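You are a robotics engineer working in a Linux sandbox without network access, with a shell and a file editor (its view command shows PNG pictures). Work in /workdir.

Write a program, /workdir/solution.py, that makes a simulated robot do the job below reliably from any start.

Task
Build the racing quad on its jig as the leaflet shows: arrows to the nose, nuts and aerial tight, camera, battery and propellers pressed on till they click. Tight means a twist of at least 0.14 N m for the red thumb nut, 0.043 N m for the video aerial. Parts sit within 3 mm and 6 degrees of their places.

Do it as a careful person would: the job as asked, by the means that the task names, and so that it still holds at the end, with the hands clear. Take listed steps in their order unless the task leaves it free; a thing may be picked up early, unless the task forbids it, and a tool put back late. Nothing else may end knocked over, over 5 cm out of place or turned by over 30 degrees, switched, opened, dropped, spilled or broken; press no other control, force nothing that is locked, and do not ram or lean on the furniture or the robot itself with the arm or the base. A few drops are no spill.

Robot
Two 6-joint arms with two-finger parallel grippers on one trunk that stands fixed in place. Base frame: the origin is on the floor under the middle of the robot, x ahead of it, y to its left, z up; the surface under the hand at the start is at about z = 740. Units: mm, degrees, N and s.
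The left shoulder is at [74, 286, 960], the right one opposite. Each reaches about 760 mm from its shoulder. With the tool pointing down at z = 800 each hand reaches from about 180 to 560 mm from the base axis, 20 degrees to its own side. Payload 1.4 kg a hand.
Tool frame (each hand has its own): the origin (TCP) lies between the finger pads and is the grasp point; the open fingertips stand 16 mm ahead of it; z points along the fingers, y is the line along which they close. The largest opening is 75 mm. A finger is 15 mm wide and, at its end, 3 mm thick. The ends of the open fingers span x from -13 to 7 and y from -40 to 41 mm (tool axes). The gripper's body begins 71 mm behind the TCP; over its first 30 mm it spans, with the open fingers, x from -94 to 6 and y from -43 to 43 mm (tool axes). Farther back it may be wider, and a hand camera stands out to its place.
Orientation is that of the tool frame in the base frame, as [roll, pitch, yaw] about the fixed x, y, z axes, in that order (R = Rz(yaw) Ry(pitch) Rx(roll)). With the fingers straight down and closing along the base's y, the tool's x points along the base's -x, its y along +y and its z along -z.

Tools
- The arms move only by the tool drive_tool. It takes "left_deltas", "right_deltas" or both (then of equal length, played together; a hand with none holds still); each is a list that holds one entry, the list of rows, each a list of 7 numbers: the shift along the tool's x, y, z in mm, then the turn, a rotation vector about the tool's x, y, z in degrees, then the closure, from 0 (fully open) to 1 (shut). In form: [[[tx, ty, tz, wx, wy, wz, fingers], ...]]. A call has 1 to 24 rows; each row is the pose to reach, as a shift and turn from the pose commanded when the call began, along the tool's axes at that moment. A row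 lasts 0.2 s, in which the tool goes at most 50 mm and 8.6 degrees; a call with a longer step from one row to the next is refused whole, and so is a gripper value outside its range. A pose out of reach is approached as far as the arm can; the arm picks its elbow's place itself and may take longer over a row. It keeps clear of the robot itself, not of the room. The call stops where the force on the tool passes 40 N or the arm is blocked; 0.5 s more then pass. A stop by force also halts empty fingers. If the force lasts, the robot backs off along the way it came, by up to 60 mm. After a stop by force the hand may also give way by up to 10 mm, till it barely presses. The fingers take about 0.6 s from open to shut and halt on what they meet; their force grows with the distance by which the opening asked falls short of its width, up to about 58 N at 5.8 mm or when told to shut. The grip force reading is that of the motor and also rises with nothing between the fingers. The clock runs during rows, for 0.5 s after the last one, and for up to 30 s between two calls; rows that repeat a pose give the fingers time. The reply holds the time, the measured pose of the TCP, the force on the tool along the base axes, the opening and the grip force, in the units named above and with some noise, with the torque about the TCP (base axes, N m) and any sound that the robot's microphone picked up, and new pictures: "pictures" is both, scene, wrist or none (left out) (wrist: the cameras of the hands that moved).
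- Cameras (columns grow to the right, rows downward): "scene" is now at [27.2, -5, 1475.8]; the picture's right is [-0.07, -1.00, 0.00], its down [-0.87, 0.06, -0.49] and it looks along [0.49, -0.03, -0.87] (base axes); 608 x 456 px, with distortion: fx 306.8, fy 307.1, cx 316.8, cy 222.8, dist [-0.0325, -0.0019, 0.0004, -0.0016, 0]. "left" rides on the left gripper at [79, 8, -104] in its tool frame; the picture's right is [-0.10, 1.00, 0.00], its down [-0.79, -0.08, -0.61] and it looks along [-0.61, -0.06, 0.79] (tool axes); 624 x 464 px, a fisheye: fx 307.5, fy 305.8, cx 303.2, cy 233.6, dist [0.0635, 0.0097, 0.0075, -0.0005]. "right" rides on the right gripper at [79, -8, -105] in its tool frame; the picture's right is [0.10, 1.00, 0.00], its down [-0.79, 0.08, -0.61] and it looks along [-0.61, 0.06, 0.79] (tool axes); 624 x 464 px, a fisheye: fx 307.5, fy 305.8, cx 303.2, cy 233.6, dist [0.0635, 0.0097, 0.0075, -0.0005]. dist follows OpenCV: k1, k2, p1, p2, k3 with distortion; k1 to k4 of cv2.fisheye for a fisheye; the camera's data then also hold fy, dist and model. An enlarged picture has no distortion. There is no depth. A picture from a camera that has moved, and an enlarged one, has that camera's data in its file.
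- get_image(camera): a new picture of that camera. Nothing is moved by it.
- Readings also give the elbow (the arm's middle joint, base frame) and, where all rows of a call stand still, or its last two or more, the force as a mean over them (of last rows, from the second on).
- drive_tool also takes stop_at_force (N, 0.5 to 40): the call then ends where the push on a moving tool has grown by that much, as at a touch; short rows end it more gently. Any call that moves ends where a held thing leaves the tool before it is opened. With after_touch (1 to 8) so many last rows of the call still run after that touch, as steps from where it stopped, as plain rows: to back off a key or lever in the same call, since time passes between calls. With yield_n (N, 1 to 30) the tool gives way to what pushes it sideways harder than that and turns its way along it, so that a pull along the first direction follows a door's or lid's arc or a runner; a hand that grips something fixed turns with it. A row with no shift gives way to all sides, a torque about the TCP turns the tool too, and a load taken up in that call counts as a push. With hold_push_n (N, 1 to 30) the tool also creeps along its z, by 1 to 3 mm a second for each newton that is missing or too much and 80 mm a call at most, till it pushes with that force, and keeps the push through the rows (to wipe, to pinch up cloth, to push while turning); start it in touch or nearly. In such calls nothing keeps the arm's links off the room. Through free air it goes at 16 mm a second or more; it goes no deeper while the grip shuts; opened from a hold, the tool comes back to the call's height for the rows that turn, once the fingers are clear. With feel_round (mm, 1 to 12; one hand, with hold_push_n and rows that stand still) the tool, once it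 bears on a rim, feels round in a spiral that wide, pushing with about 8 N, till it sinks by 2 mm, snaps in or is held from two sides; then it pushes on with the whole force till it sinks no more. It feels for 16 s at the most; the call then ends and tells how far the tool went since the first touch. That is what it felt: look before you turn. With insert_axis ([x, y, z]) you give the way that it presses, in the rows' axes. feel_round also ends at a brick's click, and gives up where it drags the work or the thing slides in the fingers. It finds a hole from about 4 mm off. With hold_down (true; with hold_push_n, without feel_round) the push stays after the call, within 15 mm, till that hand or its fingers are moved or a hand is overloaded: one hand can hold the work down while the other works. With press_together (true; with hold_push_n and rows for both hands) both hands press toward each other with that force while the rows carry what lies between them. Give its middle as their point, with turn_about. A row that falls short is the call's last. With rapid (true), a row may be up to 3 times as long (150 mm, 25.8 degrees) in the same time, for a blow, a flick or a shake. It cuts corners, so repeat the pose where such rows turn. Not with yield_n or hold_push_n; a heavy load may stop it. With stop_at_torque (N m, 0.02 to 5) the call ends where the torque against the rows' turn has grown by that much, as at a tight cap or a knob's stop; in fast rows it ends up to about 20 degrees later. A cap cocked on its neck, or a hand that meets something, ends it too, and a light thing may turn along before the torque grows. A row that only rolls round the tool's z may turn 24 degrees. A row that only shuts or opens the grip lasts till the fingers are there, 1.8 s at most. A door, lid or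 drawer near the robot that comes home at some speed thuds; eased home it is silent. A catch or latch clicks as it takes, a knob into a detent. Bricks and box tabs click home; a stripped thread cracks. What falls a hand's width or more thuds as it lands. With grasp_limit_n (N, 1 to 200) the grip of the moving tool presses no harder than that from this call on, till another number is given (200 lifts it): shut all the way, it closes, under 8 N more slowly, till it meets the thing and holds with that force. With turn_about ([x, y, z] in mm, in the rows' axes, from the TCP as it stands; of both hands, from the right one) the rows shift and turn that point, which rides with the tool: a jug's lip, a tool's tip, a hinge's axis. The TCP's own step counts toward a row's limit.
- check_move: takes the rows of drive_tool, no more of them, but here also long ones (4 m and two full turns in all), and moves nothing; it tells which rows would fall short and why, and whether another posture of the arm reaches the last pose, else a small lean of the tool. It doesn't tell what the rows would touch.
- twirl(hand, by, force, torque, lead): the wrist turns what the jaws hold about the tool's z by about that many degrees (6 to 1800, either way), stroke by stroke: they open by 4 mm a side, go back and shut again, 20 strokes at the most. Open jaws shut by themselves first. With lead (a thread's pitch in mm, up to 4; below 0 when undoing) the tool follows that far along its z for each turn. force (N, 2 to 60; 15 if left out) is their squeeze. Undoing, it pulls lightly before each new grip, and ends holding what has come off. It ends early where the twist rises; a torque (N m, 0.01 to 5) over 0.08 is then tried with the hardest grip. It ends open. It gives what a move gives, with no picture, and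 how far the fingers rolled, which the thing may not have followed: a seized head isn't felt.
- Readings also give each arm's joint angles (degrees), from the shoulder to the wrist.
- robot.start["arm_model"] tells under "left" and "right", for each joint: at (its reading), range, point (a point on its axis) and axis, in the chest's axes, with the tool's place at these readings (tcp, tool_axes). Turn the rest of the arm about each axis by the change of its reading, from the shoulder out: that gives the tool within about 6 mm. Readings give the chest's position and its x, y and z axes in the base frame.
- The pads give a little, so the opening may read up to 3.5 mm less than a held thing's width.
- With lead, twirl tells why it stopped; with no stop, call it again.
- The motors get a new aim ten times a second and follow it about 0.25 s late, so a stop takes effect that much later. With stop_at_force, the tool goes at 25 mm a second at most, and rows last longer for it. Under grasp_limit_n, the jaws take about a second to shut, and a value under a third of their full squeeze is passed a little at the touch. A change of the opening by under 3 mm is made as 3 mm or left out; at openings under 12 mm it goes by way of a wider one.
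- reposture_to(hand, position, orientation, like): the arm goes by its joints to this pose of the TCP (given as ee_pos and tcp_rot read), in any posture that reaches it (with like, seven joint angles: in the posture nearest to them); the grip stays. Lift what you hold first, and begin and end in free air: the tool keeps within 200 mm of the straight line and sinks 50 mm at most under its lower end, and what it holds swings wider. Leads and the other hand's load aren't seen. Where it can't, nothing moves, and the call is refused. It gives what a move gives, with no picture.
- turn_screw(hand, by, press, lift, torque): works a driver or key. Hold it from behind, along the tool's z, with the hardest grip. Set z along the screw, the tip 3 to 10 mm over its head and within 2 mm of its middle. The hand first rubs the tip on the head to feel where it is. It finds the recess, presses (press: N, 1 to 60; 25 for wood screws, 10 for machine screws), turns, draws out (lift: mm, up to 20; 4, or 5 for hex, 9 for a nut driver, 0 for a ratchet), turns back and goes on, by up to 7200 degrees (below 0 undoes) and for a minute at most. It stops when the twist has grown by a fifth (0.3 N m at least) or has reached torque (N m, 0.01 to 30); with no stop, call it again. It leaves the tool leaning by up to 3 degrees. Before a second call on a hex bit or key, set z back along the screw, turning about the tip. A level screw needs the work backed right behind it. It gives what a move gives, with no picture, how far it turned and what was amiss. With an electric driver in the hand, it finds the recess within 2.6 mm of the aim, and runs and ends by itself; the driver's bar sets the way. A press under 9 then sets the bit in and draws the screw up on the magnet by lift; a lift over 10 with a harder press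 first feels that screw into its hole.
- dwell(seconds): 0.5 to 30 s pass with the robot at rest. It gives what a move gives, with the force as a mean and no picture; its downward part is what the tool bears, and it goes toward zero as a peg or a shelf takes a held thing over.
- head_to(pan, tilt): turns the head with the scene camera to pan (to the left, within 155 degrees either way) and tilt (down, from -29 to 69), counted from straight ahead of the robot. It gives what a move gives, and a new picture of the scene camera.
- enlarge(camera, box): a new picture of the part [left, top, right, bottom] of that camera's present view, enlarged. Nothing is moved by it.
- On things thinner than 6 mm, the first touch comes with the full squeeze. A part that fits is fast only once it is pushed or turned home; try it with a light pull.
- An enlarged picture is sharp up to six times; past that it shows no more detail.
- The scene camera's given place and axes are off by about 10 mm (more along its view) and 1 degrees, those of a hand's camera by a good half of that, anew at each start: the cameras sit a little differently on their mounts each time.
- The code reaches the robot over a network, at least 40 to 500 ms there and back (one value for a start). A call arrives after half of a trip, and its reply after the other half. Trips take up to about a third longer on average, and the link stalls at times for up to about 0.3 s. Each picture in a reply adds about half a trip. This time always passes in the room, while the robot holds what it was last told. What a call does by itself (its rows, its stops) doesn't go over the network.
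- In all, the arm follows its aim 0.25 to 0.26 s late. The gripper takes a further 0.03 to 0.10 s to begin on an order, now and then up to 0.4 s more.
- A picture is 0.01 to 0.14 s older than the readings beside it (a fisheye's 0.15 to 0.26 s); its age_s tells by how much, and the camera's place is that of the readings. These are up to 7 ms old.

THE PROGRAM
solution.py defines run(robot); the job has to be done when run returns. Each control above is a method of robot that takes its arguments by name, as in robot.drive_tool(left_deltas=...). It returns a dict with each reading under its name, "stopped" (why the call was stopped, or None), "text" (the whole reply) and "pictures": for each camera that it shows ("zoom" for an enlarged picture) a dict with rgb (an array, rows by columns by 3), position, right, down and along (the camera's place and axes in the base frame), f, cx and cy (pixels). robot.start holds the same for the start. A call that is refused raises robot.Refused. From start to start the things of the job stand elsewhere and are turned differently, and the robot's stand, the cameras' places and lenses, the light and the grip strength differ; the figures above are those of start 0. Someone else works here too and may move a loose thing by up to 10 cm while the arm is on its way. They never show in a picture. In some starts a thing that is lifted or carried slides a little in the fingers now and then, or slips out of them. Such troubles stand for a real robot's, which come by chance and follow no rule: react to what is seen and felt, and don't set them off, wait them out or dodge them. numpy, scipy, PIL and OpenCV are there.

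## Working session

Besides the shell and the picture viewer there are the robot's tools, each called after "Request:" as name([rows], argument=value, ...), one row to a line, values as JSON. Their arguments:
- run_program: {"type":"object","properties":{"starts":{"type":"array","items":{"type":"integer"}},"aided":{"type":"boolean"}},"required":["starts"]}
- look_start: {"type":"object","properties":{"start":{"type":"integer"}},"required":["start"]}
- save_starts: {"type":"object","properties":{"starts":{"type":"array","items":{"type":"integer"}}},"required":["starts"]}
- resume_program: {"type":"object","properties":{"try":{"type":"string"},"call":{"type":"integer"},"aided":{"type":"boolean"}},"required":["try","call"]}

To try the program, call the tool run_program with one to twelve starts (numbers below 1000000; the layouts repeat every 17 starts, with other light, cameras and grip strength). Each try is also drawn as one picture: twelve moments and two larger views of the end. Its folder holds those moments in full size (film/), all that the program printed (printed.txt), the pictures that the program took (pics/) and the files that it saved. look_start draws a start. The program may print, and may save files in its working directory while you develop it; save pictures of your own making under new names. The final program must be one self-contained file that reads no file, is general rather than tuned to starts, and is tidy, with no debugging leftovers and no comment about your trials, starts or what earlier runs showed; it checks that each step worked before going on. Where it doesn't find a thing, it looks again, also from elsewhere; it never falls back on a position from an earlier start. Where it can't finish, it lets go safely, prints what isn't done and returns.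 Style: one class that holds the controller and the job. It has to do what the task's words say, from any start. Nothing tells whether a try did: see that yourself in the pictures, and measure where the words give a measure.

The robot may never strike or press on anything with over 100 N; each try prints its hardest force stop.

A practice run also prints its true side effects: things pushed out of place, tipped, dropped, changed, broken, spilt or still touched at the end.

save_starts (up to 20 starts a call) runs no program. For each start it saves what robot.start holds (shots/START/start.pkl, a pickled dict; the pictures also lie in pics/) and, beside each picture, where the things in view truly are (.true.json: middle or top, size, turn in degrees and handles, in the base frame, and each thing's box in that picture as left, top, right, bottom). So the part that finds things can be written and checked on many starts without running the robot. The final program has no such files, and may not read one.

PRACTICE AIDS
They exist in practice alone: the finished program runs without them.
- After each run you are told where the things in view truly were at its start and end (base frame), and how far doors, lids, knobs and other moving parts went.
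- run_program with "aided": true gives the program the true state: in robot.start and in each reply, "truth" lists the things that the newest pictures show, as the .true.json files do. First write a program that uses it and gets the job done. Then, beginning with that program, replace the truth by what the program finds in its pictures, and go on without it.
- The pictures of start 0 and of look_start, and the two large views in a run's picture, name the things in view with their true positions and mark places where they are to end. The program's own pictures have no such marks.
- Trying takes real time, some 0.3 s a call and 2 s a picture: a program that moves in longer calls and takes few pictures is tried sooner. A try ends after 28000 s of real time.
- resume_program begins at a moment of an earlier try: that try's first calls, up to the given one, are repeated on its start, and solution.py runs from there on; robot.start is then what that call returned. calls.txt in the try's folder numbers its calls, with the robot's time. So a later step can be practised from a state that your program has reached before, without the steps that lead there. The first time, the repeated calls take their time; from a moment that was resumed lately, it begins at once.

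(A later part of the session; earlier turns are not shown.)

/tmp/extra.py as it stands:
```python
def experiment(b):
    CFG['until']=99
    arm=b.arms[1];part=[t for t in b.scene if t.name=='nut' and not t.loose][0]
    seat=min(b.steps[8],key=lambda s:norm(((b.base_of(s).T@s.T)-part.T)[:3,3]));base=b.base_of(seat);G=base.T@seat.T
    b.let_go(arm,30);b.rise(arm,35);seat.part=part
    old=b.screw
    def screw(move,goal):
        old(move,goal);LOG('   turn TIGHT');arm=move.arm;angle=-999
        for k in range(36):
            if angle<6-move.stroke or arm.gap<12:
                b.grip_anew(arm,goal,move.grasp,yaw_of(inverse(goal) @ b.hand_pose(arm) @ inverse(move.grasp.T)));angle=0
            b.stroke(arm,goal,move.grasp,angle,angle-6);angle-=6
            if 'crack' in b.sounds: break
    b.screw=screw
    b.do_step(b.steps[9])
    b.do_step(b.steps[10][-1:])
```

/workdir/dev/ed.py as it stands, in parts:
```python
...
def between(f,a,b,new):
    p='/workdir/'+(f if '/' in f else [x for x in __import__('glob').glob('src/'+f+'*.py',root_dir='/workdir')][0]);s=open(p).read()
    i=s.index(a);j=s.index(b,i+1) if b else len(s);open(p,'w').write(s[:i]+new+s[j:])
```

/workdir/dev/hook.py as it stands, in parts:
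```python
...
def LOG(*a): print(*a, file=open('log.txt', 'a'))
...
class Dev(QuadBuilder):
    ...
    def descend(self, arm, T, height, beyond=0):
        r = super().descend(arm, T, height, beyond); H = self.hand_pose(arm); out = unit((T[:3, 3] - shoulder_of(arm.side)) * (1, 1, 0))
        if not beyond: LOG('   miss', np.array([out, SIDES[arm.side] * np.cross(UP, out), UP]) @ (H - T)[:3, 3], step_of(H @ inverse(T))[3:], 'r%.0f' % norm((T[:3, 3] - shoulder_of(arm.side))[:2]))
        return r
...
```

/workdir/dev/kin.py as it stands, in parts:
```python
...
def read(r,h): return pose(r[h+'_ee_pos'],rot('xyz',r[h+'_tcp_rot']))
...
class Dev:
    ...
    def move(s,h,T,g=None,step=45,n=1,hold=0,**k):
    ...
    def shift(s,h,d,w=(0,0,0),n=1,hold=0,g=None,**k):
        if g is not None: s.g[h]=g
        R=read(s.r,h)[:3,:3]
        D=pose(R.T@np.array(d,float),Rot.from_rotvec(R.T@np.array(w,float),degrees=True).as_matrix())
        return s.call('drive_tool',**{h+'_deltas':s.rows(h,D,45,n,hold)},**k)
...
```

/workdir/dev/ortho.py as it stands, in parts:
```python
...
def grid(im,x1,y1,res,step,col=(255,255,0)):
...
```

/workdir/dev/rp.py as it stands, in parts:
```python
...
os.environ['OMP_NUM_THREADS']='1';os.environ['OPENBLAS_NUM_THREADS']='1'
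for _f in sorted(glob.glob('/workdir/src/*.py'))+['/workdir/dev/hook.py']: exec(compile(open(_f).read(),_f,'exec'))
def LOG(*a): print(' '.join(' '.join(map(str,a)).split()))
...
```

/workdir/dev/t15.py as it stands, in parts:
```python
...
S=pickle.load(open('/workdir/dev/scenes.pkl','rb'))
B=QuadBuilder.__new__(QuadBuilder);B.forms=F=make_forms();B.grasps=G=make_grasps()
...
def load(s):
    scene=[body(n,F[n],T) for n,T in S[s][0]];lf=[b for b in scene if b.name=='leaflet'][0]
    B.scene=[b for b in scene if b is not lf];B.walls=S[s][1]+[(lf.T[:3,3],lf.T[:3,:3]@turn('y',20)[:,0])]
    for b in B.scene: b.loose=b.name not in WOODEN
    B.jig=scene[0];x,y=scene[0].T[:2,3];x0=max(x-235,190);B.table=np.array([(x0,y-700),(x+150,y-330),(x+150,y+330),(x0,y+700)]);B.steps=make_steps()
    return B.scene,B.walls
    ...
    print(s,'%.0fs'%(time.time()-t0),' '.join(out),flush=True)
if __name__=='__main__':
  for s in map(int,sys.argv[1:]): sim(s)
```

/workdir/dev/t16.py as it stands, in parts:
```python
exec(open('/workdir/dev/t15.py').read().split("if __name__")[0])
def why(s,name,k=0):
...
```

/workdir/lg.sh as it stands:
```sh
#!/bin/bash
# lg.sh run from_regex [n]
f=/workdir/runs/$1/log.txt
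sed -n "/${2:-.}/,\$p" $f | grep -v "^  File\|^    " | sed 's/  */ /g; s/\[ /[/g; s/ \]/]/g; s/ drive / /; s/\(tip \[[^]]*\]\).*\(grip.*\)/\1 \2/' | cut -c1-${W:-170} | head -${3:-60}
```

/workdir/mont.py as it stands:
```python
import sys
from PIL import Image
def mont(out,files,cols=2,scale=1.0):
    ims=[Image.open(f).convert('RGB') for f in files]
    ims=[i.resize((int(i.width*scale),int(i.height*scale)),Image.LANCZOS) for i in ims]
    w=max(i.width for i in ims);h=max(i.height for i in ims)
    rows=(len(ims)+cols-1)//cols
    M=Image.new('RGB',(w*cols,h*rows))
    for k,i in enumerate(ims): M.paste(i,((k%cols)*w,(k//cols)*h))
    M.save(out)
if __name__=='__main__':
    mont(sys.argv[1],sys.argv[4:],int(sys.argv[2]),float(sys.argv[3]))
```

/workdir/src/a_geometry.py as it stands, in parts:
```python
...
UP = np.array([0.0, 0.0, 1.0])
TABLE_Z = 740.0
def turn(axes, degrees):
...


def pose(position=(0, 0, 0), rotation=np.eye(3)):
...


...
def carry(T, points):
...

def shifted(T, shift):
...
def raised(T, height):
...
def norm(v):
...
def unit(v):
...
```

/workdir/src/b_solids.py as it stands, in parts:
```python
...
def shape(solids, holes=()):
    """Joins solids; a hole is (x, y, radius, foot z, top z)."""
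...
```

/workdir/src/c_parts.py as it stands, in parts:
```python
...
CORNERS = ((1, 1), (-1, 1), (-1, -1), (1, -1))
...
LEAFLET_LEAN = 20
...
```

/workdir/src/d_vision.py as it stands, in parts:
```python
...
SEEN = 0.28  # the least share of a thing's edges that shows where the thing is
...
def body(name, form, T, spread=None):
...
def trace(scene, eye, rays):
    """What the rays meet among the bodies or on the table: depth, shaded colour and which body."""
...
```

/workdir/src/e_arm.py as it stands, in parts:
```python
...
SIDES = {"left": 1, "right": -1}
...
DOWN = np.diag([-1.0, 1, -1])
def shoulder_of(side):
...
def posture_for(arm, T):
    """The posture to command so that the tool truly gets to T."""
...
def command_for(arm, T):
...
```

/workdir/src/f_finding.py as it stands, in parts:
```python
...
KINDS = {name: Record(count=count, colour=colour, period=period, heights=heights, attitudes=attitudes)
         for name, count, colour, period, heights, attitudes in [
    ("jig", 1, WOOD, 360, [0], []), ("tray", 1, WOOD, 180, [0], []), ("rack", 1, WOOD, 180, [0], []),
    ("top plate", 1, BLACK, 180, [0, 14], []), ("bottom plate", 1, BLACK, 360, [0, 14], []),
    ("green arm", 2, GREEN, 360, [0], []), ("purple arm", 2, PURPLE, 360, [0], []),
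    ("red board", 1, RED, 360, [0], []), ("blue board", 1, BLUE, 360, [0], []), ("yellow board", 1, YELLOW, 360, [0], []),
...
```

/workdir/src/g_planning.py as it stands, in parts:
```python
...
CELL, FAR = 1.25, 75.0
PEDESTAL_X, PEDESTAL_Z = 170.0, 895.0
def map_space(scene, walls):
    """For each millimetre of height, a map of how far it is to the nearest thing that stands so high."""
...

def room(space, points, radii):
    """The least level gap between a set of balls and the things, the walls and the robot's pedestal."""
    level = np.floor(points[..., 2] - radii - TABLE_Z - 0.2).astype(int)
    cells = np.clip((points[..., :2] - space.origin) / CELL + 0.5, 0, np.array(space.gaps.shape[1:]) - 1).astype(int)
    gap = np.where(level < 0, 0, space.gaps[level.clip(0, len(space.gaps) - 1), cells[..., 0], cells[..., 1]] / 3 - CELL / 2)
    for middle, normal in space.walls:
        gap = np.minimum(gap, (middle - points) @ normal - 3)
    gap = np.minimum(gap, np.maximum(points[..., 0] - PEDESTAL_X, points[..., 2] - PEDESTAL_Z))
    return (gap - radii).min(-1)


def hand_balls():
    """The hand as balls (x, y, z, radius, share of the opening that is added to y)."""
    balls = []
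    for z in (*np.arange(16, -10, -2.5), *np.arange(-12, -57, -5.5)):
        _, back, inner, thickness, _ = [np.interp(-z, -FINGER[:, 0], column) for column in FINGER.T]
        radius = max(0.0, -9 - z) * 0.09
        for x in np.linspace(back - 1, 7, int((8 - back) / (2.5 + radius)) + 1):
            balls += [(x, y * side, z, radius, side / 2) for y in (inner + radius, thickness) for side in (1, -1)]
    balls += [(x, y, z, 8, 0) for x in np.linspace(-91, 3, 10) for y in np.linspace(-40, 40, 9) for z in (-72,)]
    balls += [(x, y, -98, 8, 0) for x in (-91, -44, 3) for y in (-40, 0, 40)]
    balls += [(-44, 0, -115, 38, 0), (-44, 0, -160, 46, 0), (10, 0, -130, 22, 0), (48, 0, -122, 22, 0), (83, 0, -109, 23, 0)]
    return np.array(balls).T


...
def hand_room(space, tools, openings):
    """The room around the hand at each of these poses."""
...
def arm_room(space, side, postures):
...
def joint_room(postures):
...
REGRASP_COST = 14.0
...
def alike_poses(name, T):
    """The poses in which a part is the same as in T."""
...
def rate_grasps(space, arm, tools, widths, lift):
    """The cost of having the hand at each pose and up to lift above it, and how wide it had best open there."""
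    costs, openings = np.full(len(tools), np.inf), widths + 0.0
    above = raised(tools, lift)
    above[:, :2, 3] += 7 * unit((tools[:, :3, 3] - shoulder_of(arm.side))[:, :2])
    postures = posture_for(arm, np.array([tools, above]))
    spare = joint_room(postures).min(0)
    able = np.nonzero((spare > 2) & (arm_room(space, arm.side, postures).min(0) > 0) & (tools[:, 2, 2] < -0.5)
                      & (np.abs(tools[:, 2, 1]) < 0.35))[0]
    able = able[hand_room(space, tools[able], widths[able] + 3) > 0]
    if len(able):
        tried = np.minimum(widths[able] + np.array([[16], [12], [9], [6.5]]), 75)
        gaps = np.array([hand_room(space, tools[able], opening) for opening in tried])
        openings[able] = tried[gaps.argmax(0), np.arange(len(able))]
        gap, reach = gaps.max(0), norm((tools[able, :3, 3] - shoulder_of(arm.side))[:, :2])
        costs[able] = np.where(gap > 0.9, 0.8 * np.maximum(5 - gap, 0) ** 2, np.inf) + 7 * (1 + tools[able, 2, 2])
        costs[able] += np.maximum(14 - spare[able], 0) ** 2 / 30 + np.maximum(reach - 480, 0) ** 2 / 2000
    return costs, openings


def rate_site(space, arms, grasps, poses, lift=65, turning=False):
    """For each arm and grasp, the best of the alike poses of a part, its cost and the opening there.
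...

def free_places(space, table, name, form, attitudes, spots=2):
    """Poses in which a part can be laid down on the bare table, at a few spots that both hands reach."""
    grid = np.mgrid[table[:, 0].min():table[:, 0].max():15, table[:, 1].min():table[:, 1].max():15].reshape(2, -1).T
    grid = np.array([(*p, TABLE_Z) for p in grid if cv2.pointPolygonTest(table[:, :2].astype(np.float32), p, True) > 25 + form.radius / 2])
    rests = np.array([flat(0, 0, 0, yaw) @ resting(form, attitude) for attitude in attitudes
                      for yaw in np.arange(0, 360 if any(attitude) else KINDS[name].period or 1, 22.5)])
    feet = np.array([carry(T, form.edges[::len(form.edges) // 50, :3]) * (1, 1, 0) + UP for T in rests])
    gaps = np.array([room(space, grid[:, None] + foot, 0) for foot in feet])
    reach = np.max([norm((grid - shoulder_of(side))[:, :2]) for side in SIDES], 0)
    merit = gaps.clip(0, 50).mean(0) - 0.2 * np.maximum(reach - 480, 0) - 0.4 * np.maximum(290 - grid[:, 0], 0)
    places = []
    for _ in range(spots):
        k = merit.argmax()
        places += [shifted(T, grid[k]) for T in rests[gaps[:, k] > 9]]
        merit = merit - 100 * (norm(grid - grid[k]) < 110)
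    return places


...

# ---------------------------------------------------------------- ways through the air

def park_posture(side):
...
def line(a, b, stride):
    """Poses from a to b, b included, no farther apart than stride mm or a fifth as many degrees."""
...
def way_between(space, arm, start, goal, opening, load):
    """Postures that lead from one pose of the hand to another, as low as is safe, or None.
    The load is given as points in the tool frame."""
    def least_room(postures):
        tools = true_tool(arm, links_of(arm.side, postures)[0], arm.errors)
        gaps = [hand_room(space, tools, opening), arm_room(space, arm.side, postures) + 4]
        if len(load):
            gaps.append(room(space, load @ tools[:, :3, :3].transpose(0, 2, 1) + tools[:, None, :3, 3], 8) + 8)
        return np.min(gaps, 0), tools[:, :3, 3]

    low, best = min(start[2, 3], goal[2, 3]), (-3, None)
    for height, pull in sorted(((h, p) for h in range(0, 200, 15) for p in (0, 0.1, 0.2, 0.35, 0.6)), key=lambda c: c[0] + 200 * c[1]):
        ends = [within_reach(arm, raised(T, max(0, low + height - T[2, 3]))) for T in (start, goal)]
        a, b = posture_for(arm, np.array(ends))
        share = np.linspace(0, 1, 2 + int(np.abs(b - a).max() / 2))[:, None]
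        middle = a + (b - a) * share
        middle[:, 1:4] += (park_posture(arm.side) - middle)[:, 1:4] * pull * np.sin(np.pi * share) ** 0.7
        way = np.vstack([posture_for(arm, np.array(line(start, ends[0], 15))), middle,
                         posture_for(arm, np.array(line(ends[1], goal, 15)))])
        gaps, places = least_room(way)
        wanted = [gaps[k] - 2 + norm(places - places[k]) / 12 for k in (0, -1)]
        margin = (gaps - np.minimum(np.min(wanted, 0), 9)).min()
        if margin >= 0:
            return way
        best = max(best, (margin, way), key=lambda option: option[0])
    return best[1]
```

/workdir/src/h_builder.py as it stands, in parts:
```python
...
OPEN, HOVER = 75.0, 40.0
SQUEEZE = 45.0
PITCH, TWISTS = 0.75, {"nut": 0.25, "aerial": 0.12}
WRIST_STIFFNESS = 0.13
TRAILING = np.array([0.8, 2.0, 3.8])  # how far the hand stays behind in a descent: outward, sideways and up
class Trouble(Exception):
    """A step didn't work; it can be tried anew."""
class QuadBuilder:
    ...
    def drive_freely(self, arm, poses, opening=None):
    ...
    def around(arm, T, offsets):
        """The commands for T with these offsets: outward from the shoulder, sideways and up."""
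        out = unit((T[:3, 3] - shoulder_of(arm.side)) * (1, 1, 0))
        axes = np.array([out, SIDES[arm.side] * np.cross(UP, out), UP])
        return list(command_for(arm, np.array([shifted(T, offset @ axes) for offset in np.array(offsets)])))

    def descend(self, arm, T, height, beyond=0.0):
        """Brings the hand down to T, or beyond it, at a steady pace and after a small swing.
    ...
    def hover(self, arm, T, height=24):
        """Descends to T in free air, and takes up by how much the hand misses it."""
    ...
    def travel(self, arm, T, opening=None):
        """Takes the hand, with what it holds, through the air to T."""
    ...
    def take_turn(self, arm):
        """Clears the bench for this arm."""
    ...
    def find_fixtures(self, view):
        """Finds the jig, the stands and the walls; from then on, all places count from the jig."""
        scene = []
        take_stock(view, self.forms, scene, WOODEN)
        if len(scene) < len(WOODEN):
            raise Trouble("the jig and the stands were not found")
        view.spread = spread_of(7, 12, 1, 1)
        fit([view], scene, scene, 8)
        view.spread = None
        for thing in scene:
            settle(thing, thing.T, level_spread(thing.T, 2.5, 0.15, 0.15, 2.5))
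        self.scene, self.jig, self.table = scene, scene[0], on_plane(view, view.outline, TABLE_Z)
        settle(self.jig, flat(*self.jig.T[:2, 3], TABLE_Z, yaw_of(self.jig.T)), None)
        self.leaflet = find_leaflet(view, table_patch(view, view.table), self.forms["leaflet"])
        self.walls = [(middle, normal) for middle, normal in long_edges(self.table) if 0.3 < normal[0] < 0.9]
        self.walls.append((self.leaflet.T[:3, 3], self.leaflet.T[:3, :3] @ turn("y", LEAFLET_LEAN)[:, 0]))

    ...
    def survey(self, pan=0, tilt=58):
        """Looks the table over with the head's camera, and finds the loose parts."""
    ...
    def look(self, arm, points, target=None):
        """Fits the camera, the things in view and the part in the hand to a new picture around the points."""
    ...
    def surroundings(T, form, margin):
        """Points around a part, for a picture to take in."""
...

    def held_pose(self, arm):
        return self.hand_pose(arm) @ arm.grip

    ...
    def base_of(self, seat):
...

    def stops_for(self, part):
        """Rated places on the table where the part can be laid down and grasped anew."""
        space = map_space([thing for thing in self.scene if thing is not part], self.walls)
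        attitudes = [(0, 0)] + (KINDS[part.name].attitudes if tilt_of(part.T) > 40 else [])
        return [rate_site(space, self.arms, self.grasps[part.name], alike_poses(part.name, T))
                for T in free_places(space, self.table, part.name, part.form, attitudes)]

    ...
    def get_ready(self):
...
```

```bash
cd /workdir; ./ed <<'E'
between('g_p','def room(','def hand_balls','''def room(space, points, radii):
    """Two least gaps of a set of balls: the level one to the things, and half that to the walls and the robot's pedestal."""
    level = np.floor(points[..., 2] - radii - TABLE_Z - 0.2).astype(int)
    cells = np.clip((points[..., :2] - space.origin) / CELL + 0.5, 0, np.array(space.gaps.shape[1:]) - 1).astype(int)
    gap = np.where(level < 0, 0, space.gaps[level.clip(0, len(space.gaps) - 1), cells[..., 0], cells[..., 1]] / 3 - CELL / 2)
    clear = np.maximum(points[..., 0] - PEDESTAL_X, points[..., 2] - PEDESTAL_Z)
    for middle, normal, half_width in space.walls:
        clear = np.minimum(clear, np.maximum((middle - points) @ normal, np.abs((middle - points) @ unit(np.cross(UP, normal))) - half_width))
    return np.array([(gap - radii).min(-1), (clear - radii - 3).min(-1) / 2])


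''')
sub('g_p','''    able = np.nonzero((spare > 2) & (arm_room(space, arm.side, postures).min(0) > 0) & (tools[:, 2, 2] < -0.5)
                      & (np.abs(tools[:, 2, 1]) < 0.35))[0]
    able = able[hand_room(space, tools[able], widths[able] + 3) > 0]
    if len(able):
        tried = np.minimum(widths[able] + np.array([[16], [12], [9], [6.5]]), 75)
        gaps = np.array([hand_room(space, tools[able], opening) for opening in tried])
''','''    able = np.nonzero((spare > 2) & (arm_room(space, arm.side, postures).min((0, 1)) > 0) & (tools[:, 2, 2] < -0.5)
                      & (np.abs(tools[:, 2, 1]) * np.sign(widths) < 0.35))[0]
    able = able[hand_room(space, tools[able], widths[able] + 3).min(0) > 0]
    if len(able):
        tried = np.minimum(widths[able] + np.array([[16], [12], [9], [6.5]]) * np.sign(widths[able]), 75)
        gaps = np.array([hand_room(space, tools[able], opening).min(0) for opening in tried])
''',
'''    """The cost of having the hand at each pose and up to lift above it, and how wide it had best open there."""''',
'''    """The cost of having the hand at each pose and up to lift above it, and how wide it had best open there.
    At width 0 the fingers stay shut."""''',
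'gaps = np.array([room(space, grid[:, None] + foot, 0) for foot in feet])','gaps = np.array([room(space, grid[:, None] + foot, 0).min(0) for foot in feet])',
'''    feet = np.array([carry(T, form.edges[::len(form.edges) // 50, :3]) * (1, 1, 0) + UP for T in rests])
''','''    feet = np.array([footprint(form, T) for T in rests])
''',
'''def free_places(''','''def footprint(form, T):
    """Some points of a shape's plan, just over its lowest point."""
    points = carry(T, form.edges[::len(form.edges) // 50, :3])
    return points * (1, 1, 0) + (carry(T, form.corners)[:, 2].min() + 1) * UP


def on_table(table, point, margin):
    return cv2.pointPolygonTest(table[:, :2].astype(np.float32), tuple(point[:2]), True) > margin


def free_places(''',
'if cv2.pointPolygonTest(table[:, :2].astype(np.float32), p, True) > 25 + form.radius / 2])','if on_table(table, p, 25 + form.radius / 2)])',
'''        wanted = [gaps[k] - 2 + norm(places - places[k]) / 12 for k in (0, -1)]
''','''        wanted = [gaps[:, [k]] - 2 + np.outer((1 / 12, 0), norm(places - places[k])) for k in (0, -1)]
''',
'''# ---------------------------------------------------------------- ways through the air
''','''def touches_on(part):
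    """Poses of the shut hand whose fingertips bear on the middle of a part's top."""
    middle = carry(part.T, part.form.middle)
    eye = middle + 20000 * UP
    rays = unit(middle + 3 * np.c_[CORNERS, np.zeros(4)] - eye)
    middle[2] = eye[2] + (rays[:, 2] * trace([part], eye, rays)[0]).max()
    return np.array([pose(middle, turn("z", yaw) @ DOWN @ turn("yx", (-pitch, lean))) @ pose((-6 * np.sign(pitch), 0, -16))
                     for yaw in range(0, 360, 15) for pitch in (0, 20, -20, 35, -35, 45) for lean in (0, 15, -15, 30, -30, 42, -42)])


def best_drag(space, others, table, arms, grasps, part):
    """The best way to drag a part, under shut fingertips, to where it is easily grasped."""
    tools, foot = touches_on(part), footprint(part.form, part.T)
    starts = [rate_grasps(space, arm, raised(tools, 2), np.zeros(len(tools)), 65)[0] for arm in arms]
    handicaps = np.array([grasp.cost if grasp.firm else REGRASP_COST for grasp in grasps])
    best = Record(cost=np.inf)
    for bearing in range(0, 360, 20):
        shifts = np.arange(0, 141, 7)[:, None] * turn("z", bearing)[:, 0]
        gaps = room(others, foot + shifts[:, None], 0)
        crowding = np.cumsum(np.maximum(np.minimum(gaps[:, :1], 3) - gaps, 0).sum(0))
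        for k in (6, 10, 15, 20):
            place = shifted(part.T, shifts[k])
            cost = crowding[k] + k / 4 + np.maximum(15 - gaps[:, k].min(), 0)
            if cost > min(best.cost, 40) or not on_table(table, carry(place, part.form.middle), 20 + part.form.radius / 2):
                continue
            cost += (rate_site(others, arms, grasps, alike_poses(part.name, place)).costs + handicaps).min()
            for arm, start in zip(arms, starts):
                choice = np.argsort(start)[:30]
                costs = start[choice] + np.max([rate_grasps(others, arm, shifted(tools[choice], shifts[j] + 2 * UP), np.zeros(30), 45)[0]
                                                for j in (k // 3, 2 * k // 3, k)], 0)
                if cost + costs.min() < best.cost:
                    best = Record(cost=cost + costs.min(), arm=arm, part=part, tool=tools[choice[costs.argmin()]], shift=shifts[k])
    return best


# ---------------------------------------------------------------- ways through the air
''')
sub('h_','self.walls = [(middle, normal) for','self.walls = [(middle, normal, np.inf) for',
'turn("y", LEAFLET_LEAN)[:, 0]))','turn("y", LEAFLET_LEAN)[:, 0], 210))',
'axes = np.array([out, SIDES[arm.side] * np.cross(UP, out), UP])','axes = np.array([out, SIDES[arm.side] * np.cross(out, UP), UP])',
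'outward from the shoulder, sideways and up."""','outward from the shoulder, towards the other arm and up."""')
sub('dev/hook.py','SIDES[arm.side] * np.cross(UP, out)','SIDES[arm.side] * np.cross(out, UP)')
sub('dev/t15.py',"B.walls=S[s][1]+[(lf.T[:3,3],lf.T[:3,:3]@turn('y',20)[:,0])]","B.walls=[(m,n,np.inf) for m,n in S[s][1] if n[0]<.9]+[(lf.T[:3,3],lf.T[:3,:3]@turn('y',20)[:,0],210)]")
E
cat > dev/t22.py <<'E'
exec(open('/workdir/dev/t15.py').read().split("if __name__")[0])
def why(part):
    space=map_space(B.scene,B.walls);others=map_space([t for t in B.scene if t is not part],B.walls);P=carry(part.T,part.form.middle);t0=time.time()
    c=rate_site(space,arms,G[part.name],alike_poses(part.name,part.T)).costs.min()
    if c<12 and KINDS[part.name].count>1: return
    d=best_drag(space,others,B.table,arms,G[part.name],part)
    print('  ',part.name,P.round(),'pick %.0f drag %.0f %.1fs'%(c,d.cost,time.time()-t0),*((d.arm.side,d.shift.round(),'z',d.tool[:3,2],'y',d.tool[:3,1],hand_room(space,raised(d.tool,2)[None],0).T) if d.cost<999 else ()))
for a in sys.argv[1:]:
    s,n=a.split(':');n=n.replace('_',' ');load(int(s))
    for step in B.steps:
        if any(x.name==n for x in step): break
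        for seat in step:
            p=[b for b in B.scene if b.loose and b.name==seat.name] or [body(seat.name,F[seat.name],None)]
            p[0].T=B.base_of(seat).T@seat.T;p[0].loose=False;seat.part=p[0]
    print(s,end='')
    for p in B.scene:
        if p.name==n: why(p)
E
python dev/t22.py 1:red_board 2:camera 5:camera 12:camera 7:green_propeller 9:purple_arm 9:yellow_board 9:green_propeller 13:bottom_plate 13:red_board 14:nut 15:green_propeller
```

```text
1   red board [ 587. -363.  746.] pick inf drag inf 0.3s
2   camera [515. 514. 750.] pick inf drag inf 0.5s
5   camera [521. 397. 750.] pick 1 drag 17 0.9s left [-39. -14.   0.] z [ 0.    0.34 -0.94] y [ 1. -0.  0.] [[28.38  4.21]]
12   camera [507. 368. 753.] pick 1 drag 2 0.3s left [-39. -14.   0.] z [ 0.25  0.07 -0.97] y [0.93 0.25 0.26] [[28.38 11.53]]
7   green propeller [505. 380. 745.] pick inf drag 14 0.1s left [-32. -27.   0.] z [ 0.15  0.39 -0.91] y [0.93 0.25 0.26] [[28.38  1.95]]
99   yellow board [204. -80. 746.] pick inf drag 4 0.2s right [42.  0.  0.] z [-0.26  0.   -0.97] y [-0.97  0.    0.26] [[10.04  3.54]]
9   green propeller [375. 391. 745.] pick inf drag 2 0.5s left [ 21. -36.   0.] z [ 0.  0. -1.] y [0.97 0.26 0.  ] [[28.38 24.46]]
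13   bottom plate [ 438. -392.  778.] pick 0 drag 23 1.9s right [39. 14.  0.] z [ 0.24  0.24 -0.94] y [-0.71  0.71  0.  ] [[ 2.45 29.71]]
13   red board [ 593. -359.  746.] pick inf drag inf 0.5s
14   nut [ 526. -495.  747.] pick inf drag 7 1.9s right [-39.  14.   0.] z [ 0.7   0.2  -0.68] y [-0.48  0.84 -0.26] [[28.38  5.07]]
15   green propeller [587. 475. 745.] pick inf drag 7 0.9s left [-66. -24.   0.] z [ 0.22  0.13 -0.97] y [0.84 0.48 0.26] [[28.38  7.33]]
```

```bash
cd /workdir; cat > dev/t23.py <<'E'
exec(open('/workdir/dev/t22.py').read().split("def why")[0])
for s,n in (2,'camera'),(13,'red board'),(1,'red board'):
    load(s);B.scene=[t for t in B.scene if t.name!='bottom plate'];part=[t for t in B.scene if t.name==n][0];space=map_space(B.scene,B.walls)
    tools=raised(touches_on(part),2);arm=arms[int(part.T[1,3]<0)]
    above=raised(tools,65);above[:,:2,3]+=7*unit((tools[:,:3,3]-shoulder_of(arm.side))[:,:2])
    q=posture_for(arm,np.array([tools,above]));j=joint_room(q).min(0);a=arm_room(space,arm.side,q).min(1);h=hand_room(space,tools,0)
    m=np.min([j-2,a[0],a[1],h[0]-.9,h[1]-.9],0)
    for k in np.argsort(-m)[:4]: print(s,'j',j[k].round(),a[:,k],h[:,k],tools[k,:3,2],tools[k,:3,1],q[0,k].round())
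E
python dev/t23.py
```

```text
2 j 39.0 [19.38 23.38] [-0.62  5.43] [ 0.66  0.25 -0.71] [0.22 0.84 0.5 ] [ 21.  39. 116. -20.  -1. -46.]
2 j 27.0 [19.38 43.9 ] [-0.62  6.49] [ 0.81  0.27 -0.53] [0.19 0.72 0.67] [ 21.  43. 128. -49.  -2. -53.]
2 j 39.0 [19.38 18.88] [-0.62  6.23] [ 0.7   0.07 -0.71] [0.43 0.75 0.5 ] [ 25.  39. 116. -18. -14. -60.]
2 j 30.0 [19.38 36.5 ] [-0.62  6.34] [ 0.77  0.19 -0.61] [0.37 0.64 0.67] [ 23.  40. 125. -38.  -7. -63.]
13 j 38.0 [19.38 23.97] [7.97 5.37] [ 0.48 -0.13 -0.87] [-0.84  0.22 -0.5 ] [ 1. 50. 92.  9. -8. 76.]
13 j 53.0 [19.38  3.56] [15.38  0.04] [ 0.6   0.1  -0.79] [-0.48  0.84 -0.26] [-6. 47. 94.  2. 10. 38.]
13 j 45.0 [19.38 21.23] [11.04 -0.47] [ 0.5  -0.5  -0.71] [0.71 0.71 0.  ] [  1.  50.  91.   5. -30. -36.]
13 j 44.0 [19.38 32.21] [-0.62  4.91] [ 0.66 -0.44 -0.61] [0.75 0.43 0.5 ] [ -3.  45. 111. -24. -24. -59.]
1 j 39.0 [19.38 18.88] [11.04  9.55] [ 0.35 -0.35 -0.87] [-0.61  0.61 -0.5 ] [  4.  58.  73.  28. -22.  45.]
1 j 47.0 [19.38 23.33] [11.04  8.73] [ 0.43 -0.25 -0.87] [-0.75  0.43 -0.5 ] [  3.  53.  86.  16. -16.  61.]
1 j 37.0 [19.38 24.01] [10.04  5.88] [ 0.48 -0.13 -0.87] [-0.84  0.22 -0.5 ] [ 0. 49. 94.  8. -8. 77.]
1 j 16.0 [19.38 14.82] [4.04 4.95] [ 0.15 -0.39 -0.91] [-0.93  0.25 -0.26] [  5.  68.  54.  51. -24.  69.]
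```

```bash
cd /workdir; ./ed <<'E'
sub('g_p','raised(tools, 2), np.zeros(len(tools))','raised(tools, 3.5), np.zeros(len(tools))','shifts[j] + 2 * UP','shifts[j] + 3.5 * UP')
sub('dev/t22.py','raised(d.tool,2)','raised(d.tool,3.5)')
E
python dev/t22.py 1:red_board 2:camera 13:red_board; cat > dev/t23.py <<'E'
exec(open('/workdir/dev/t22.py').read().split("def why")[0])
for s in 1,13:
    load(s);print([(t.name,t.T[:3,3].round()) for t in B.scene if t.T[1,3]<-150])
E
python dev/t23.py
```

```text
1   red board [ 587. -363.  746.] pick inf drag 6 0.6s right [-70.   0.   0.] z [ 0.48 -0.13 -0.87] y [-0.84  0.22 -0.5 ] [[28.38  5.88]]
2   camera [515. 514. 750.] pick inf drag 19 0.4s left [-12. -69.   0.] z [ 0.43  0.25 -0.87] y [0.75 0.43 0.5 ] [[28.38  5.31]]
13   red board [ 593. -359.  746.] pick inf drag 6 0.9s right [-66.  24.   0.] z [ 0.48 -0.13 -0.87] y [-0.84  0.22 -0.5 ] [[7.97 5.37]]
[('tray', array([ 416., -201.,  740.])), ('rack', array([ 631., -184.,  740.])), ('top plate', array([ 464., -200.,  754.])), ('bottom plate', array([ 512., -344.,  751.])), ('red board', array([ 587., -363.,  740.])), ('blue board', array([ 553., -300.,  740.])), ('yellow board', array([ 564., -197.,  740.])), ('aerial', array([ 632., -239.,  746.])), ('sleeve', array([ 631., -184.,  746.]))]
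[('tray', array([ 391., -232.,  740.])), ('rack', array([ 606., -216.,  740.])), ('top plate', array([ 439., -232.,  754.])), ('bottom plate', array([ 439., -391.,  749.])), ('red board', array([ 593., -359.,  740.])), ('blue board', array([ 513., -176.,  740.])), ('aerial', array([ 607., -271.,  746.])), ('nut', array([ 289., -376.,  740.])), ('sleeve', array([ 606., -216.,  746.])), ('sleeve', array([ 606., -161.,  746.]))]
```

```bash
cd /workdir; ./ed <<'E'
sub('h_','''    def held_pose(self, arm):''','''    def drag(self, move):
        """Draws the part over the table with the fingertips on its top, and finds it anew."""
        arm, part = move.arm, move.part
        self.take_turn(arm)
        middle = carry(part.T, part.form.middle)
        self.travel(arm, raised(move.tool, HOVER + 20), 0)
        self.hover(arm, raised(move.tool, HOVER))
        self.look(arm, self.surroundings(part.T, part.form, 45), part)
        if part.score < SEEN:
            raise Trouble(f"the {part.name} is not where it was")
        tool = shifted(move.tool, carry(part.T, part.form.middle) - middle)
        self.descend(arm, tool, HOVER, BEARING)
        tool = raised(tool, -BEARING - TRAILING[2])
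        self.drive_freely(arm, list(command_for(arm, np.array(line(tool, shifted(tool, move.shift + 8 * unit(move.shift)), 6)))))
        self.scene = [thing for thing in self.scene if thing is not part]
        self.rise(arm, HOVER)
        self.survey()

    def held_pose(self, arm):''',
'SQUEEZE = 45.0\n','SQUEEZE = 45.0\nBEARING = 10.0  # how far the command lies under what the fingertips bear on\n',
'''    def stops_for(self, part):''','''    def plan_drag(self, part):
        space = map_space(self.scene, self.walls)
        others = map_space([thing for thing in self.scene if thing is not part], self.walls)
        return best_drag(space, others, self.table, self.arms, self.grasps[part.name], part)

    def stops_for(self, part):''')
E
cat > dev/extra.py <<'E'
def experiment(b):
    b.get_ready()
    P=[]
    for p in b.scene:
        if p.loose and p.name in ('camera','green propeller','nut','yellow board'):
            c=rate_site(map_space(b.scene,b.walls),b.arms,b.grasps[p.name],alike_poses(p.name,p.T)).costs.min()
            if c>30: P.append(p)
    for p in P[:2]:
        d=b.plan_drag(p);LOG('DRAG',p.name,p.T[:3,3],d.cost,*((d.shift,d.tool[:3,2],d.tool[:3,1]) if d.cost<999 else ()))
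        if d.cost>999: continue
        rise=b.rise
        def r2(arm,h):
            b.robot.get_image(camera=arm.side);rise(arm,h)
        b.rise=r2
        b.drag(d);del b.rise
E
echo '{}' > dev/cfg.json
```

```text
(no output)
```

Request:
run_program(starts=[2,7,9,14])

```text
start 2: the program ran to its end; ended at 71 s after 42 calls; force stops 0; side effects: none; picture: runs/026_start2/film.png
truly, at the start (base frame, mm): bottom plate middle [313.0, -135.0, 782.0], turned -90.0 degrees; green motor arm middle [314.0, 187.0, 755.0], turned 100.0 degrees; green motor arm middle [443.0, 321.0, 755.0], turned 98.0 degrees; purple motor arm middle [374.0, 274.0, 755.0], turned 90.0 degrees; purple motor arm middle [472.0, 311.0, 755.0], turned 90.0 degrees; red speed controller board middle [350.0, -19.0, 746.0], turned -171.0 degrees; blue flight controller board middle [517.0, -94.0, 746.0], turned 144.0 degrees; yellow video transmitter board middle [297.0, 51.0, 746.0], turned 58.0 degrees; top plate middle [398.0, -134.0, 759.0], turned -90.0 degrees; spacer sleeve middle [565.0, -64.0, 767.0], turned -90.0 degrees; spacer sleeve middle [565.0, -119.0, 767.0], turned -90.0 degrees; green push-on propeller middle [473.0, 451.0, 745.0], turned -96.0 degrees; green push-on propeller middle [329.0, 355.0, 745.0], turned -157.0 degrees; purple push-on propeller middle [389.0, 485.0, 745.0], turned -103.0 degrees; purple push-on propeller middle [318.0, 512.0, 745.0], turned 52.0 degrees; red thumb nut middle [476.0, -218.0, 747.0], turned -81.0 degrees
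truly, at the end (base frame, mm): bottom plate middle [313.0, -135.0, 782.0], turned -90.0 degrees; green motor arm middle [314.0, 187.0, 755.0], turned 100.0 degrees; green motor arm middle [443.0, 321.0, 755.0], turned 98.0 degrees; purple motor arm middle [374.0, 274.0, 755.0], turned 90.0 degrees; purple motor arm middle [472.0, 311.0, 755.0], turned 90.0 degrees; red speed controller board middle [350.0, -19.0, 746.0], turned -171.0 degrees; blue flight controller board middle [517.0, -94.0, 746.0], turned 144.0 degrees; yellow video transmitter board middle [297.0, 51.0, 746.0], turned 58.0 degrees; top plate middle [398.0, -134.0, 759.0], turned -90.0 degrees; spacer sleeve middle [565.0, -64.0, 767.0], turned -90.0 degrees; spacer sleeve middle [565.0, -119.0, 767.0], turned -90.0 degrees; green push-on propeller middle [473.0, 451.0, 745.0], turned -96.0 degrees; green push-on propeller middle [329.0, 355.0, 745.0], turned -157.0 degrees; purple push-on propeller middle [389.0, 485.0, 745.0], turned -103.0 degrees; purple push-on propeller middle [318.0, 512.0, 745.0], turned 52.0 degrees; red thumb nut middle [476.0, -218.0, 747.0], turned -81.0 degrees

start 7: the program ran to its end; ended at 49 s after 27 calls; force stops 0; side effects: none; picture: runs/026_start7/film.png
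truly, at the start (base frame, mm): bottom plate middle [344.0, -408.0, 768.0], turned 127.0 degrees; green motor arm middle [252.0, 175.0, 755.0], turned 98.0 degrees; green motor arm middle [382.0, 206.0, 755.0], turned 86.0 degrees; purple motor arm middle [333.0, 230.0, 755.0], turned 59.0 degrees; purple motor arm middle [431.0, 175.0, 755.0], turned 97.0 degrees; red speed controller board middle [234.0, -165.0, 747.0], turned -135.0 degrees; blue flight controller board middle [420.0, -323.0, 746.0], turned 115.0 degrees; yellow video transmitter board middle [476.0, -186.0, 746.0], turned 70.0 degrees; top plate middle [362.0, -240.0, 759.0], turned -90.0 degrees; spacer sleeve middle [529.0, -170.0, 767.0], turned -90.0 degrees; spacer sleeve middle [529.0, -225.0, 767.0], turned -90.0 degrees; green push-on propeller middle [508.0, 385.0, 745.0], turned -33.0 degrees; green push-on propeller middle [313.0, 354.0, 745.0], turned -105.0 degrees; purple push-on propeller middle [404.0, 359.0, 745.0], turned -101.0 degrees; purple push-on propeller middle [284.0, 396.0, 745.0], turned -87.0 degrees; red thumb nut middle [298.0, -3.0, 747.0], turned 87.0 degrees
truly, at the end (base frame, mm): bottom plate middle [344.0, -408.0, 768.0], turned 127.0 degrees; green motor arm middle [252.0, 175.0, 755.0], turned 98.0 degrees; green motor arm middle [382.0, 206.0, 755.0], turned 86.0 degrees; purple motor arm middle [333.0, 230.0, 755.0], turned 59.0 degrees; purple motor arm middle [431.0, 175.0, 755.0], turned 97.0 degrees; red speed controller board middle [234.0, -165.0, 747.0], turned -135.0 degrees; blue flight controller board middle [420.0, -323.0, 746.0], turned 115.0 degrees; yellow video transmitter board middle [476.0, -186.0, 746.0], turned 70.0 degrees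; top plate middle [362.0, -240.0, 759.0], turned -90.0 degrees; spacer sleeve middle [529.0, -170.0, 767.0], turned -90.0 degrees; spacer sleeve middle [529.0, -225.0, 767.0], turned -90.0 degrees; green push-on propeller middle [458.0, 408.0, 745.0], turned -35.0 degrees; green push-on propeller middle [313.0, 354.0, 745.0], turned -105.0 degrees; purple push-on propeller middle [404.0, 359.0, 745.0], turned -101.0 degrees; purple push-on propeller middle [284.0, 396.0, 745.0], turned -87.0 degrees; red thumb nut middle [298.0, -3.0, 747.0], turned 87.0 degrees
g
    raise Trouble(f"the {part.name} is not where it was")
<run_path>.Trouble: the green propeller is not where it was

start 9: the program ran to its end; ended at 8 s after 12 calls; force stops 0; side effects: none; picture: runs/026_start9/film.png
truly, at the start (base frame, mm): bottom plate middle [242.0, -206.0, 782.0], turned -90.0 degrees; green motor arm middle [217.0, 253.0, 755.0], turned 89.0 degrees; green motor arm middle [306.0, 203.0, 755.0], turned 77.0 degrees; purple motor arm middle [224.0, 4.0, 755.0], turned 173.0 degrees; purple motor arm middle [401.0, 240.0, 755.0], turned 90.0 degrees; red speed controller board middle [392.0, -265.0, 746.0], turned -58.0 degrees; blue flight controller board middle [325.0, -344.0, 746.0], turned 56.0 degrees; yellow video transmitter board middle [199.0, -86.0, 746.0], turned 31.0 degrees; top plate middle [327.0, -205.0, 759.0], turned -90.0 degrees; spacer sleeve middle [494.0, -135.0, 767.0], turned -90.0 degrees; spacer sleeve middle [494.0, -190.0, 767.0], turned -90.0 degrees; green push-on propeller middle [367.0, 386.0, 745.0], turned -96.0 degrees; green push-on propeller middle [247.0, 113.0, 745.0], turned 117.0 degrees; purple push-on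 propeller middle [348.0, 361.0, 745.0], turned -103.0 degrees; purple push-on propeller middle [299.0, 442.0, 745.0], turned -162.0 degrees; red thumb nut middle [265.0, -367.0, 747.0], turned 29.0 degrees
truly, at the end (base frame, mm): bottom plate middle [242.0, -206.0, 782.0], turned -90.0 degrees; green motor arm middle [217.0, 253.0, 755.0], turned 89.0 degrees; green motor arm middle [306.0, 203.0, 755.0], turned 77.0 degrees; purple motor arm middle [224.0, 4.0, 755.0], turned 173.0 degrees; purple motor arm middle [401.0, 240.0, 755.0], turned 90.0 degrees; red speed controller board middle [392.0, -265.0, 746.0], turned -58.0 degrees; blue flight controller board middle [325.0, -344.0, 746.0], turned 56.0 degrees; yellow video transmitter board middle [199.0, -86.0, 746.0], turned 31.0 degrees; top plate middle [327.0, -205.0, 759.0], turned -90.0 degrees; spacer sleeve middle [494.0, -135.0, 767.0], turned -90.0 degrees; spacer sleeve middle [494.0, -190.0, 767.0], turned -90.0 degrees; green push-on propeller middle [367.0, 386.0, 745.0], turned -96.0 degrees; green push-on propeller middle [247.0, 113.0, 745.0], turned 117.0 degrees; purple push-on propeller middle [348.0, 361.0, 745.0], turned -103.0 degrees; purple push-on propeller middle [299.0, 442.0, 745.0], turned -162.0 degrees; red thumb nut middle [265.0, -367.0, 747.0], turned 29.0 degrees
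es
    raise Trouble("the jig and the stands were not found")
<run_path>.Trouble: the jig and the stands were not found

start 14: the program ran to its end; ended at 77 s after 41 calls; force stops 0; side effects: none; picture: runs/026_start14/film.png
truly, at the start (base frame, mm): bottom plate middle [343.0, -454.0, 776.0], turned 135.0 degrees; green motor arm middle [293.0, -7.0, 755.0], turned 78.0 degrees; green motor arm middle [406.0, 56.0, 755.0], turned 61.0 degrees; purple motor arm middle [345.0, 99.0, 755.0], turned 100.0 degrees; purple motor arm middle [466.0, 96.0, 755.0], turned 119.0 degrees; red speed controller board middle [294.0, -226.0, 746.0], turned -103.0 degrees; blue flight controller board middle [435.0, -234.0, 746.0], turned 82.0 degrees; yellow video transmitter board middle [462.0, -454.0, 746.0], turned 77.0 degrees; top plate middle [398.0, -346.0, 759.0], turned -90.0 degrees; spacer sleeve middle [565.0, -276.0, 767.0], turned -90.0 degrees; spacer sleeve middle [565.0, -331.0, 767.0], turned -90.0 degrees; green push-on propeller middle [487.0, 246.0, 745.0], turned -95.0 degrees; green push-on propeller middle [332.0, 281.0, 745.0], turned -105.0 degrees; purple push-on propeller middle [368.0, 272.0, 745.0], turned -66.0 degrees; purple push-on propeller middle [288.0, 213.0, 745.0], turned -83.0 degrees; red thumb nut middle [520.0, -501.0, 747.0], turned 123.0 degrees
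truly, at the end (base frame, mm): bottom plate middle [343.0, -454.0, 776.0], turned 135.0 degrees; green motor arm middle [293.0, -7.0, 755.0], turned 78.0 degrees; green motor arm middle [406.0, 56.0, 755.0], turned 61.0 degrees; purple motor arm middle [345.0, 99.0, 755.0], turned 100.0 degrees; purple motor arm middle [466.0, 96.0, 755.0], turned 119.0 degrees; red speed controller board middle [294.0, -226.0, 746.0], turned -103.0 degrees; blue flight controller board middle [435.0, -234.0, 746.0], turned 82.0 degrees; yellow video transmitter board middle [462.0, -454.0, 746.0], turned 77.0 degrees; top plate middle [398.0, -346.0, 759.0], turned -90.0 degrees; spacer sleeve middle [565.0, -276.0, 767.0], turned -90.0 degrees; spacer sleeve middle [565.0, -331.0, 767.0], turned -90.0 degrees; green push-on propeller middle [487.0, 246.0, 745.0], turned -95.0 degrees; green push-on propeller middle [332.0, 281.0, 745.0], turned -105.0 degrees; purple push-on propeller middle [368.0, 272.0, 745.0], turned -66.0 degrees; purple push-on propeller middle [288.0, 213.0, 745.0], turned -83.0 degrees; red thumb nut middle [511.0, -497.0, 749.0], turned 117.0 degrees
```

```bash
cd /workdir; for s in 2 7 14; do W=190 ./lg.sh 026_start$s DRAG 16; done; ls runs/026_start2/pics | grep -v "zoom\|json\|scene"; ls runs/026_start14/pics | grep -v "zoom\|json\|scene"
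```

```text
DRAG camera [527.3 519.5 749.6] 19.01453721297857 [-12.2 -68.9 0.] [0.4 0.3 -0.9] [0.8 0.4 0.5]
 24 r n15 [299.7 -341.3 1125.9] F [-1. 1. -0.] o 75.0 g 0.1 
 25 l n14 [512.3 503.1 829.] F [1. -0. 0.] o 0.0 g 39.0 
 26 l n10 [512.5 505.5 807.3] F [-1. 0. 1.] o 0.0 g 39.6 
 miss [0.2 0.1 -0.5] [0.1 -0.1 -0.] r494
 27 LOOK f574 0.1s tip [-4.5 -2. 0.5 0.3 0.2 0.1] grpr81 ca66
 28 l n19 [521.4 509.2 768.4] F [-2. -1. 3.] o 0.0 g 39.4 
 29 l n14 [504.6 434.2 757.7] F [1. -0. 0.] o 0.0 g 39.0 
 31 l n6 [502.3 434.2 797.5] F [1. -0. -1.] o 0.0 g 39.3 
 32 l n13 [299.1 341.2 1123.8] F [1. 0. -0.] o 0.0 g 38.5 
SURVEY gone [] new ca[526 481 750]t90 n 23
DRAG green propeller [505.9 380.1 740.] 6.5286700820848536 [-32.2 -27. 0.] [0.4 0.4 -0.9] [0.6 0.6 0.5]
 24 r n14 [297.7 -342.7 1127.1] F [2. 0. 1.] o 74.9 g 0.1 
 25 l n13 [500.5 378.9 828.5] F [1. 0. 1.] o 0.0 g 44.6 
 26 l n10 [498.3 380. 805.2] F [0. -0. 1.] o 0.0 g 44.2 
 miss [-0.1 -1.2 0.2] [0. -0.3 0.2] r446
 27 LOOK f432 0.3s tip [-2.8 -2. 1.4 0.4 -0.1 0.2] grpr24 pupr56 ba94
Traceback (most recent call last):
<run_path>.Trouble: the green propeller is not where it was

DRAG nut [525.8 -495.2 740.] 4.522828185223586 [-42. 0. 0.] [0.4 -0.3 -0.9] [-0.8 0.4 -0.5]
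 24 r n13 [510.8 -496.7 824.4] F [-2. 1. 2.] o 0.0 g 35.4 
 25 r n10 [509. -499.2 804.4] F [0. -0. 0.] o 0.0 g 35.4 
 miss [0.2 -2.2 0.3] [-0.1 -0.1 -0.1] r497
 26 LOOK f648 0.1s tip [-3.7 1.4 -1.2 -0.3 0.1 -0.] yebo78 nu73
 27 r n19 [523.1 -503.5 765.] F [-1. -0. 2.] o 0.0 g 35.4 
 28 r n9 [469.9 -496.9 752.4] F [2. 0. 0.] o 0.0 g 34.9 
 30 r n6 [470. -494.2 792.7] F [-1. 1. -1.] o 0.0 g 35.6 
 31 r n13 [298.5 -338.8 1126.6] F [0. -1. -1.] o 0.0 g 35.4 
SURVEY gone [] new nu[516 -492 740] n 23
000_left.png
000_right.png
036_left.png
000_left.png
000_right.png
037_right.png
```

```bash
cd /workdir; python mont.py v/a.png 3 0.8 runs/026_start2/ov27.jpg runs/026_start2/pics/036_left.png runs/026_start7/ov27.jpg runs/026_start14/ov26.jpg runs/026_start14/pics/037_right.png $(ls runs/026_start9/pics/*zoom.png | head -1)
```

```text
(no output)
```

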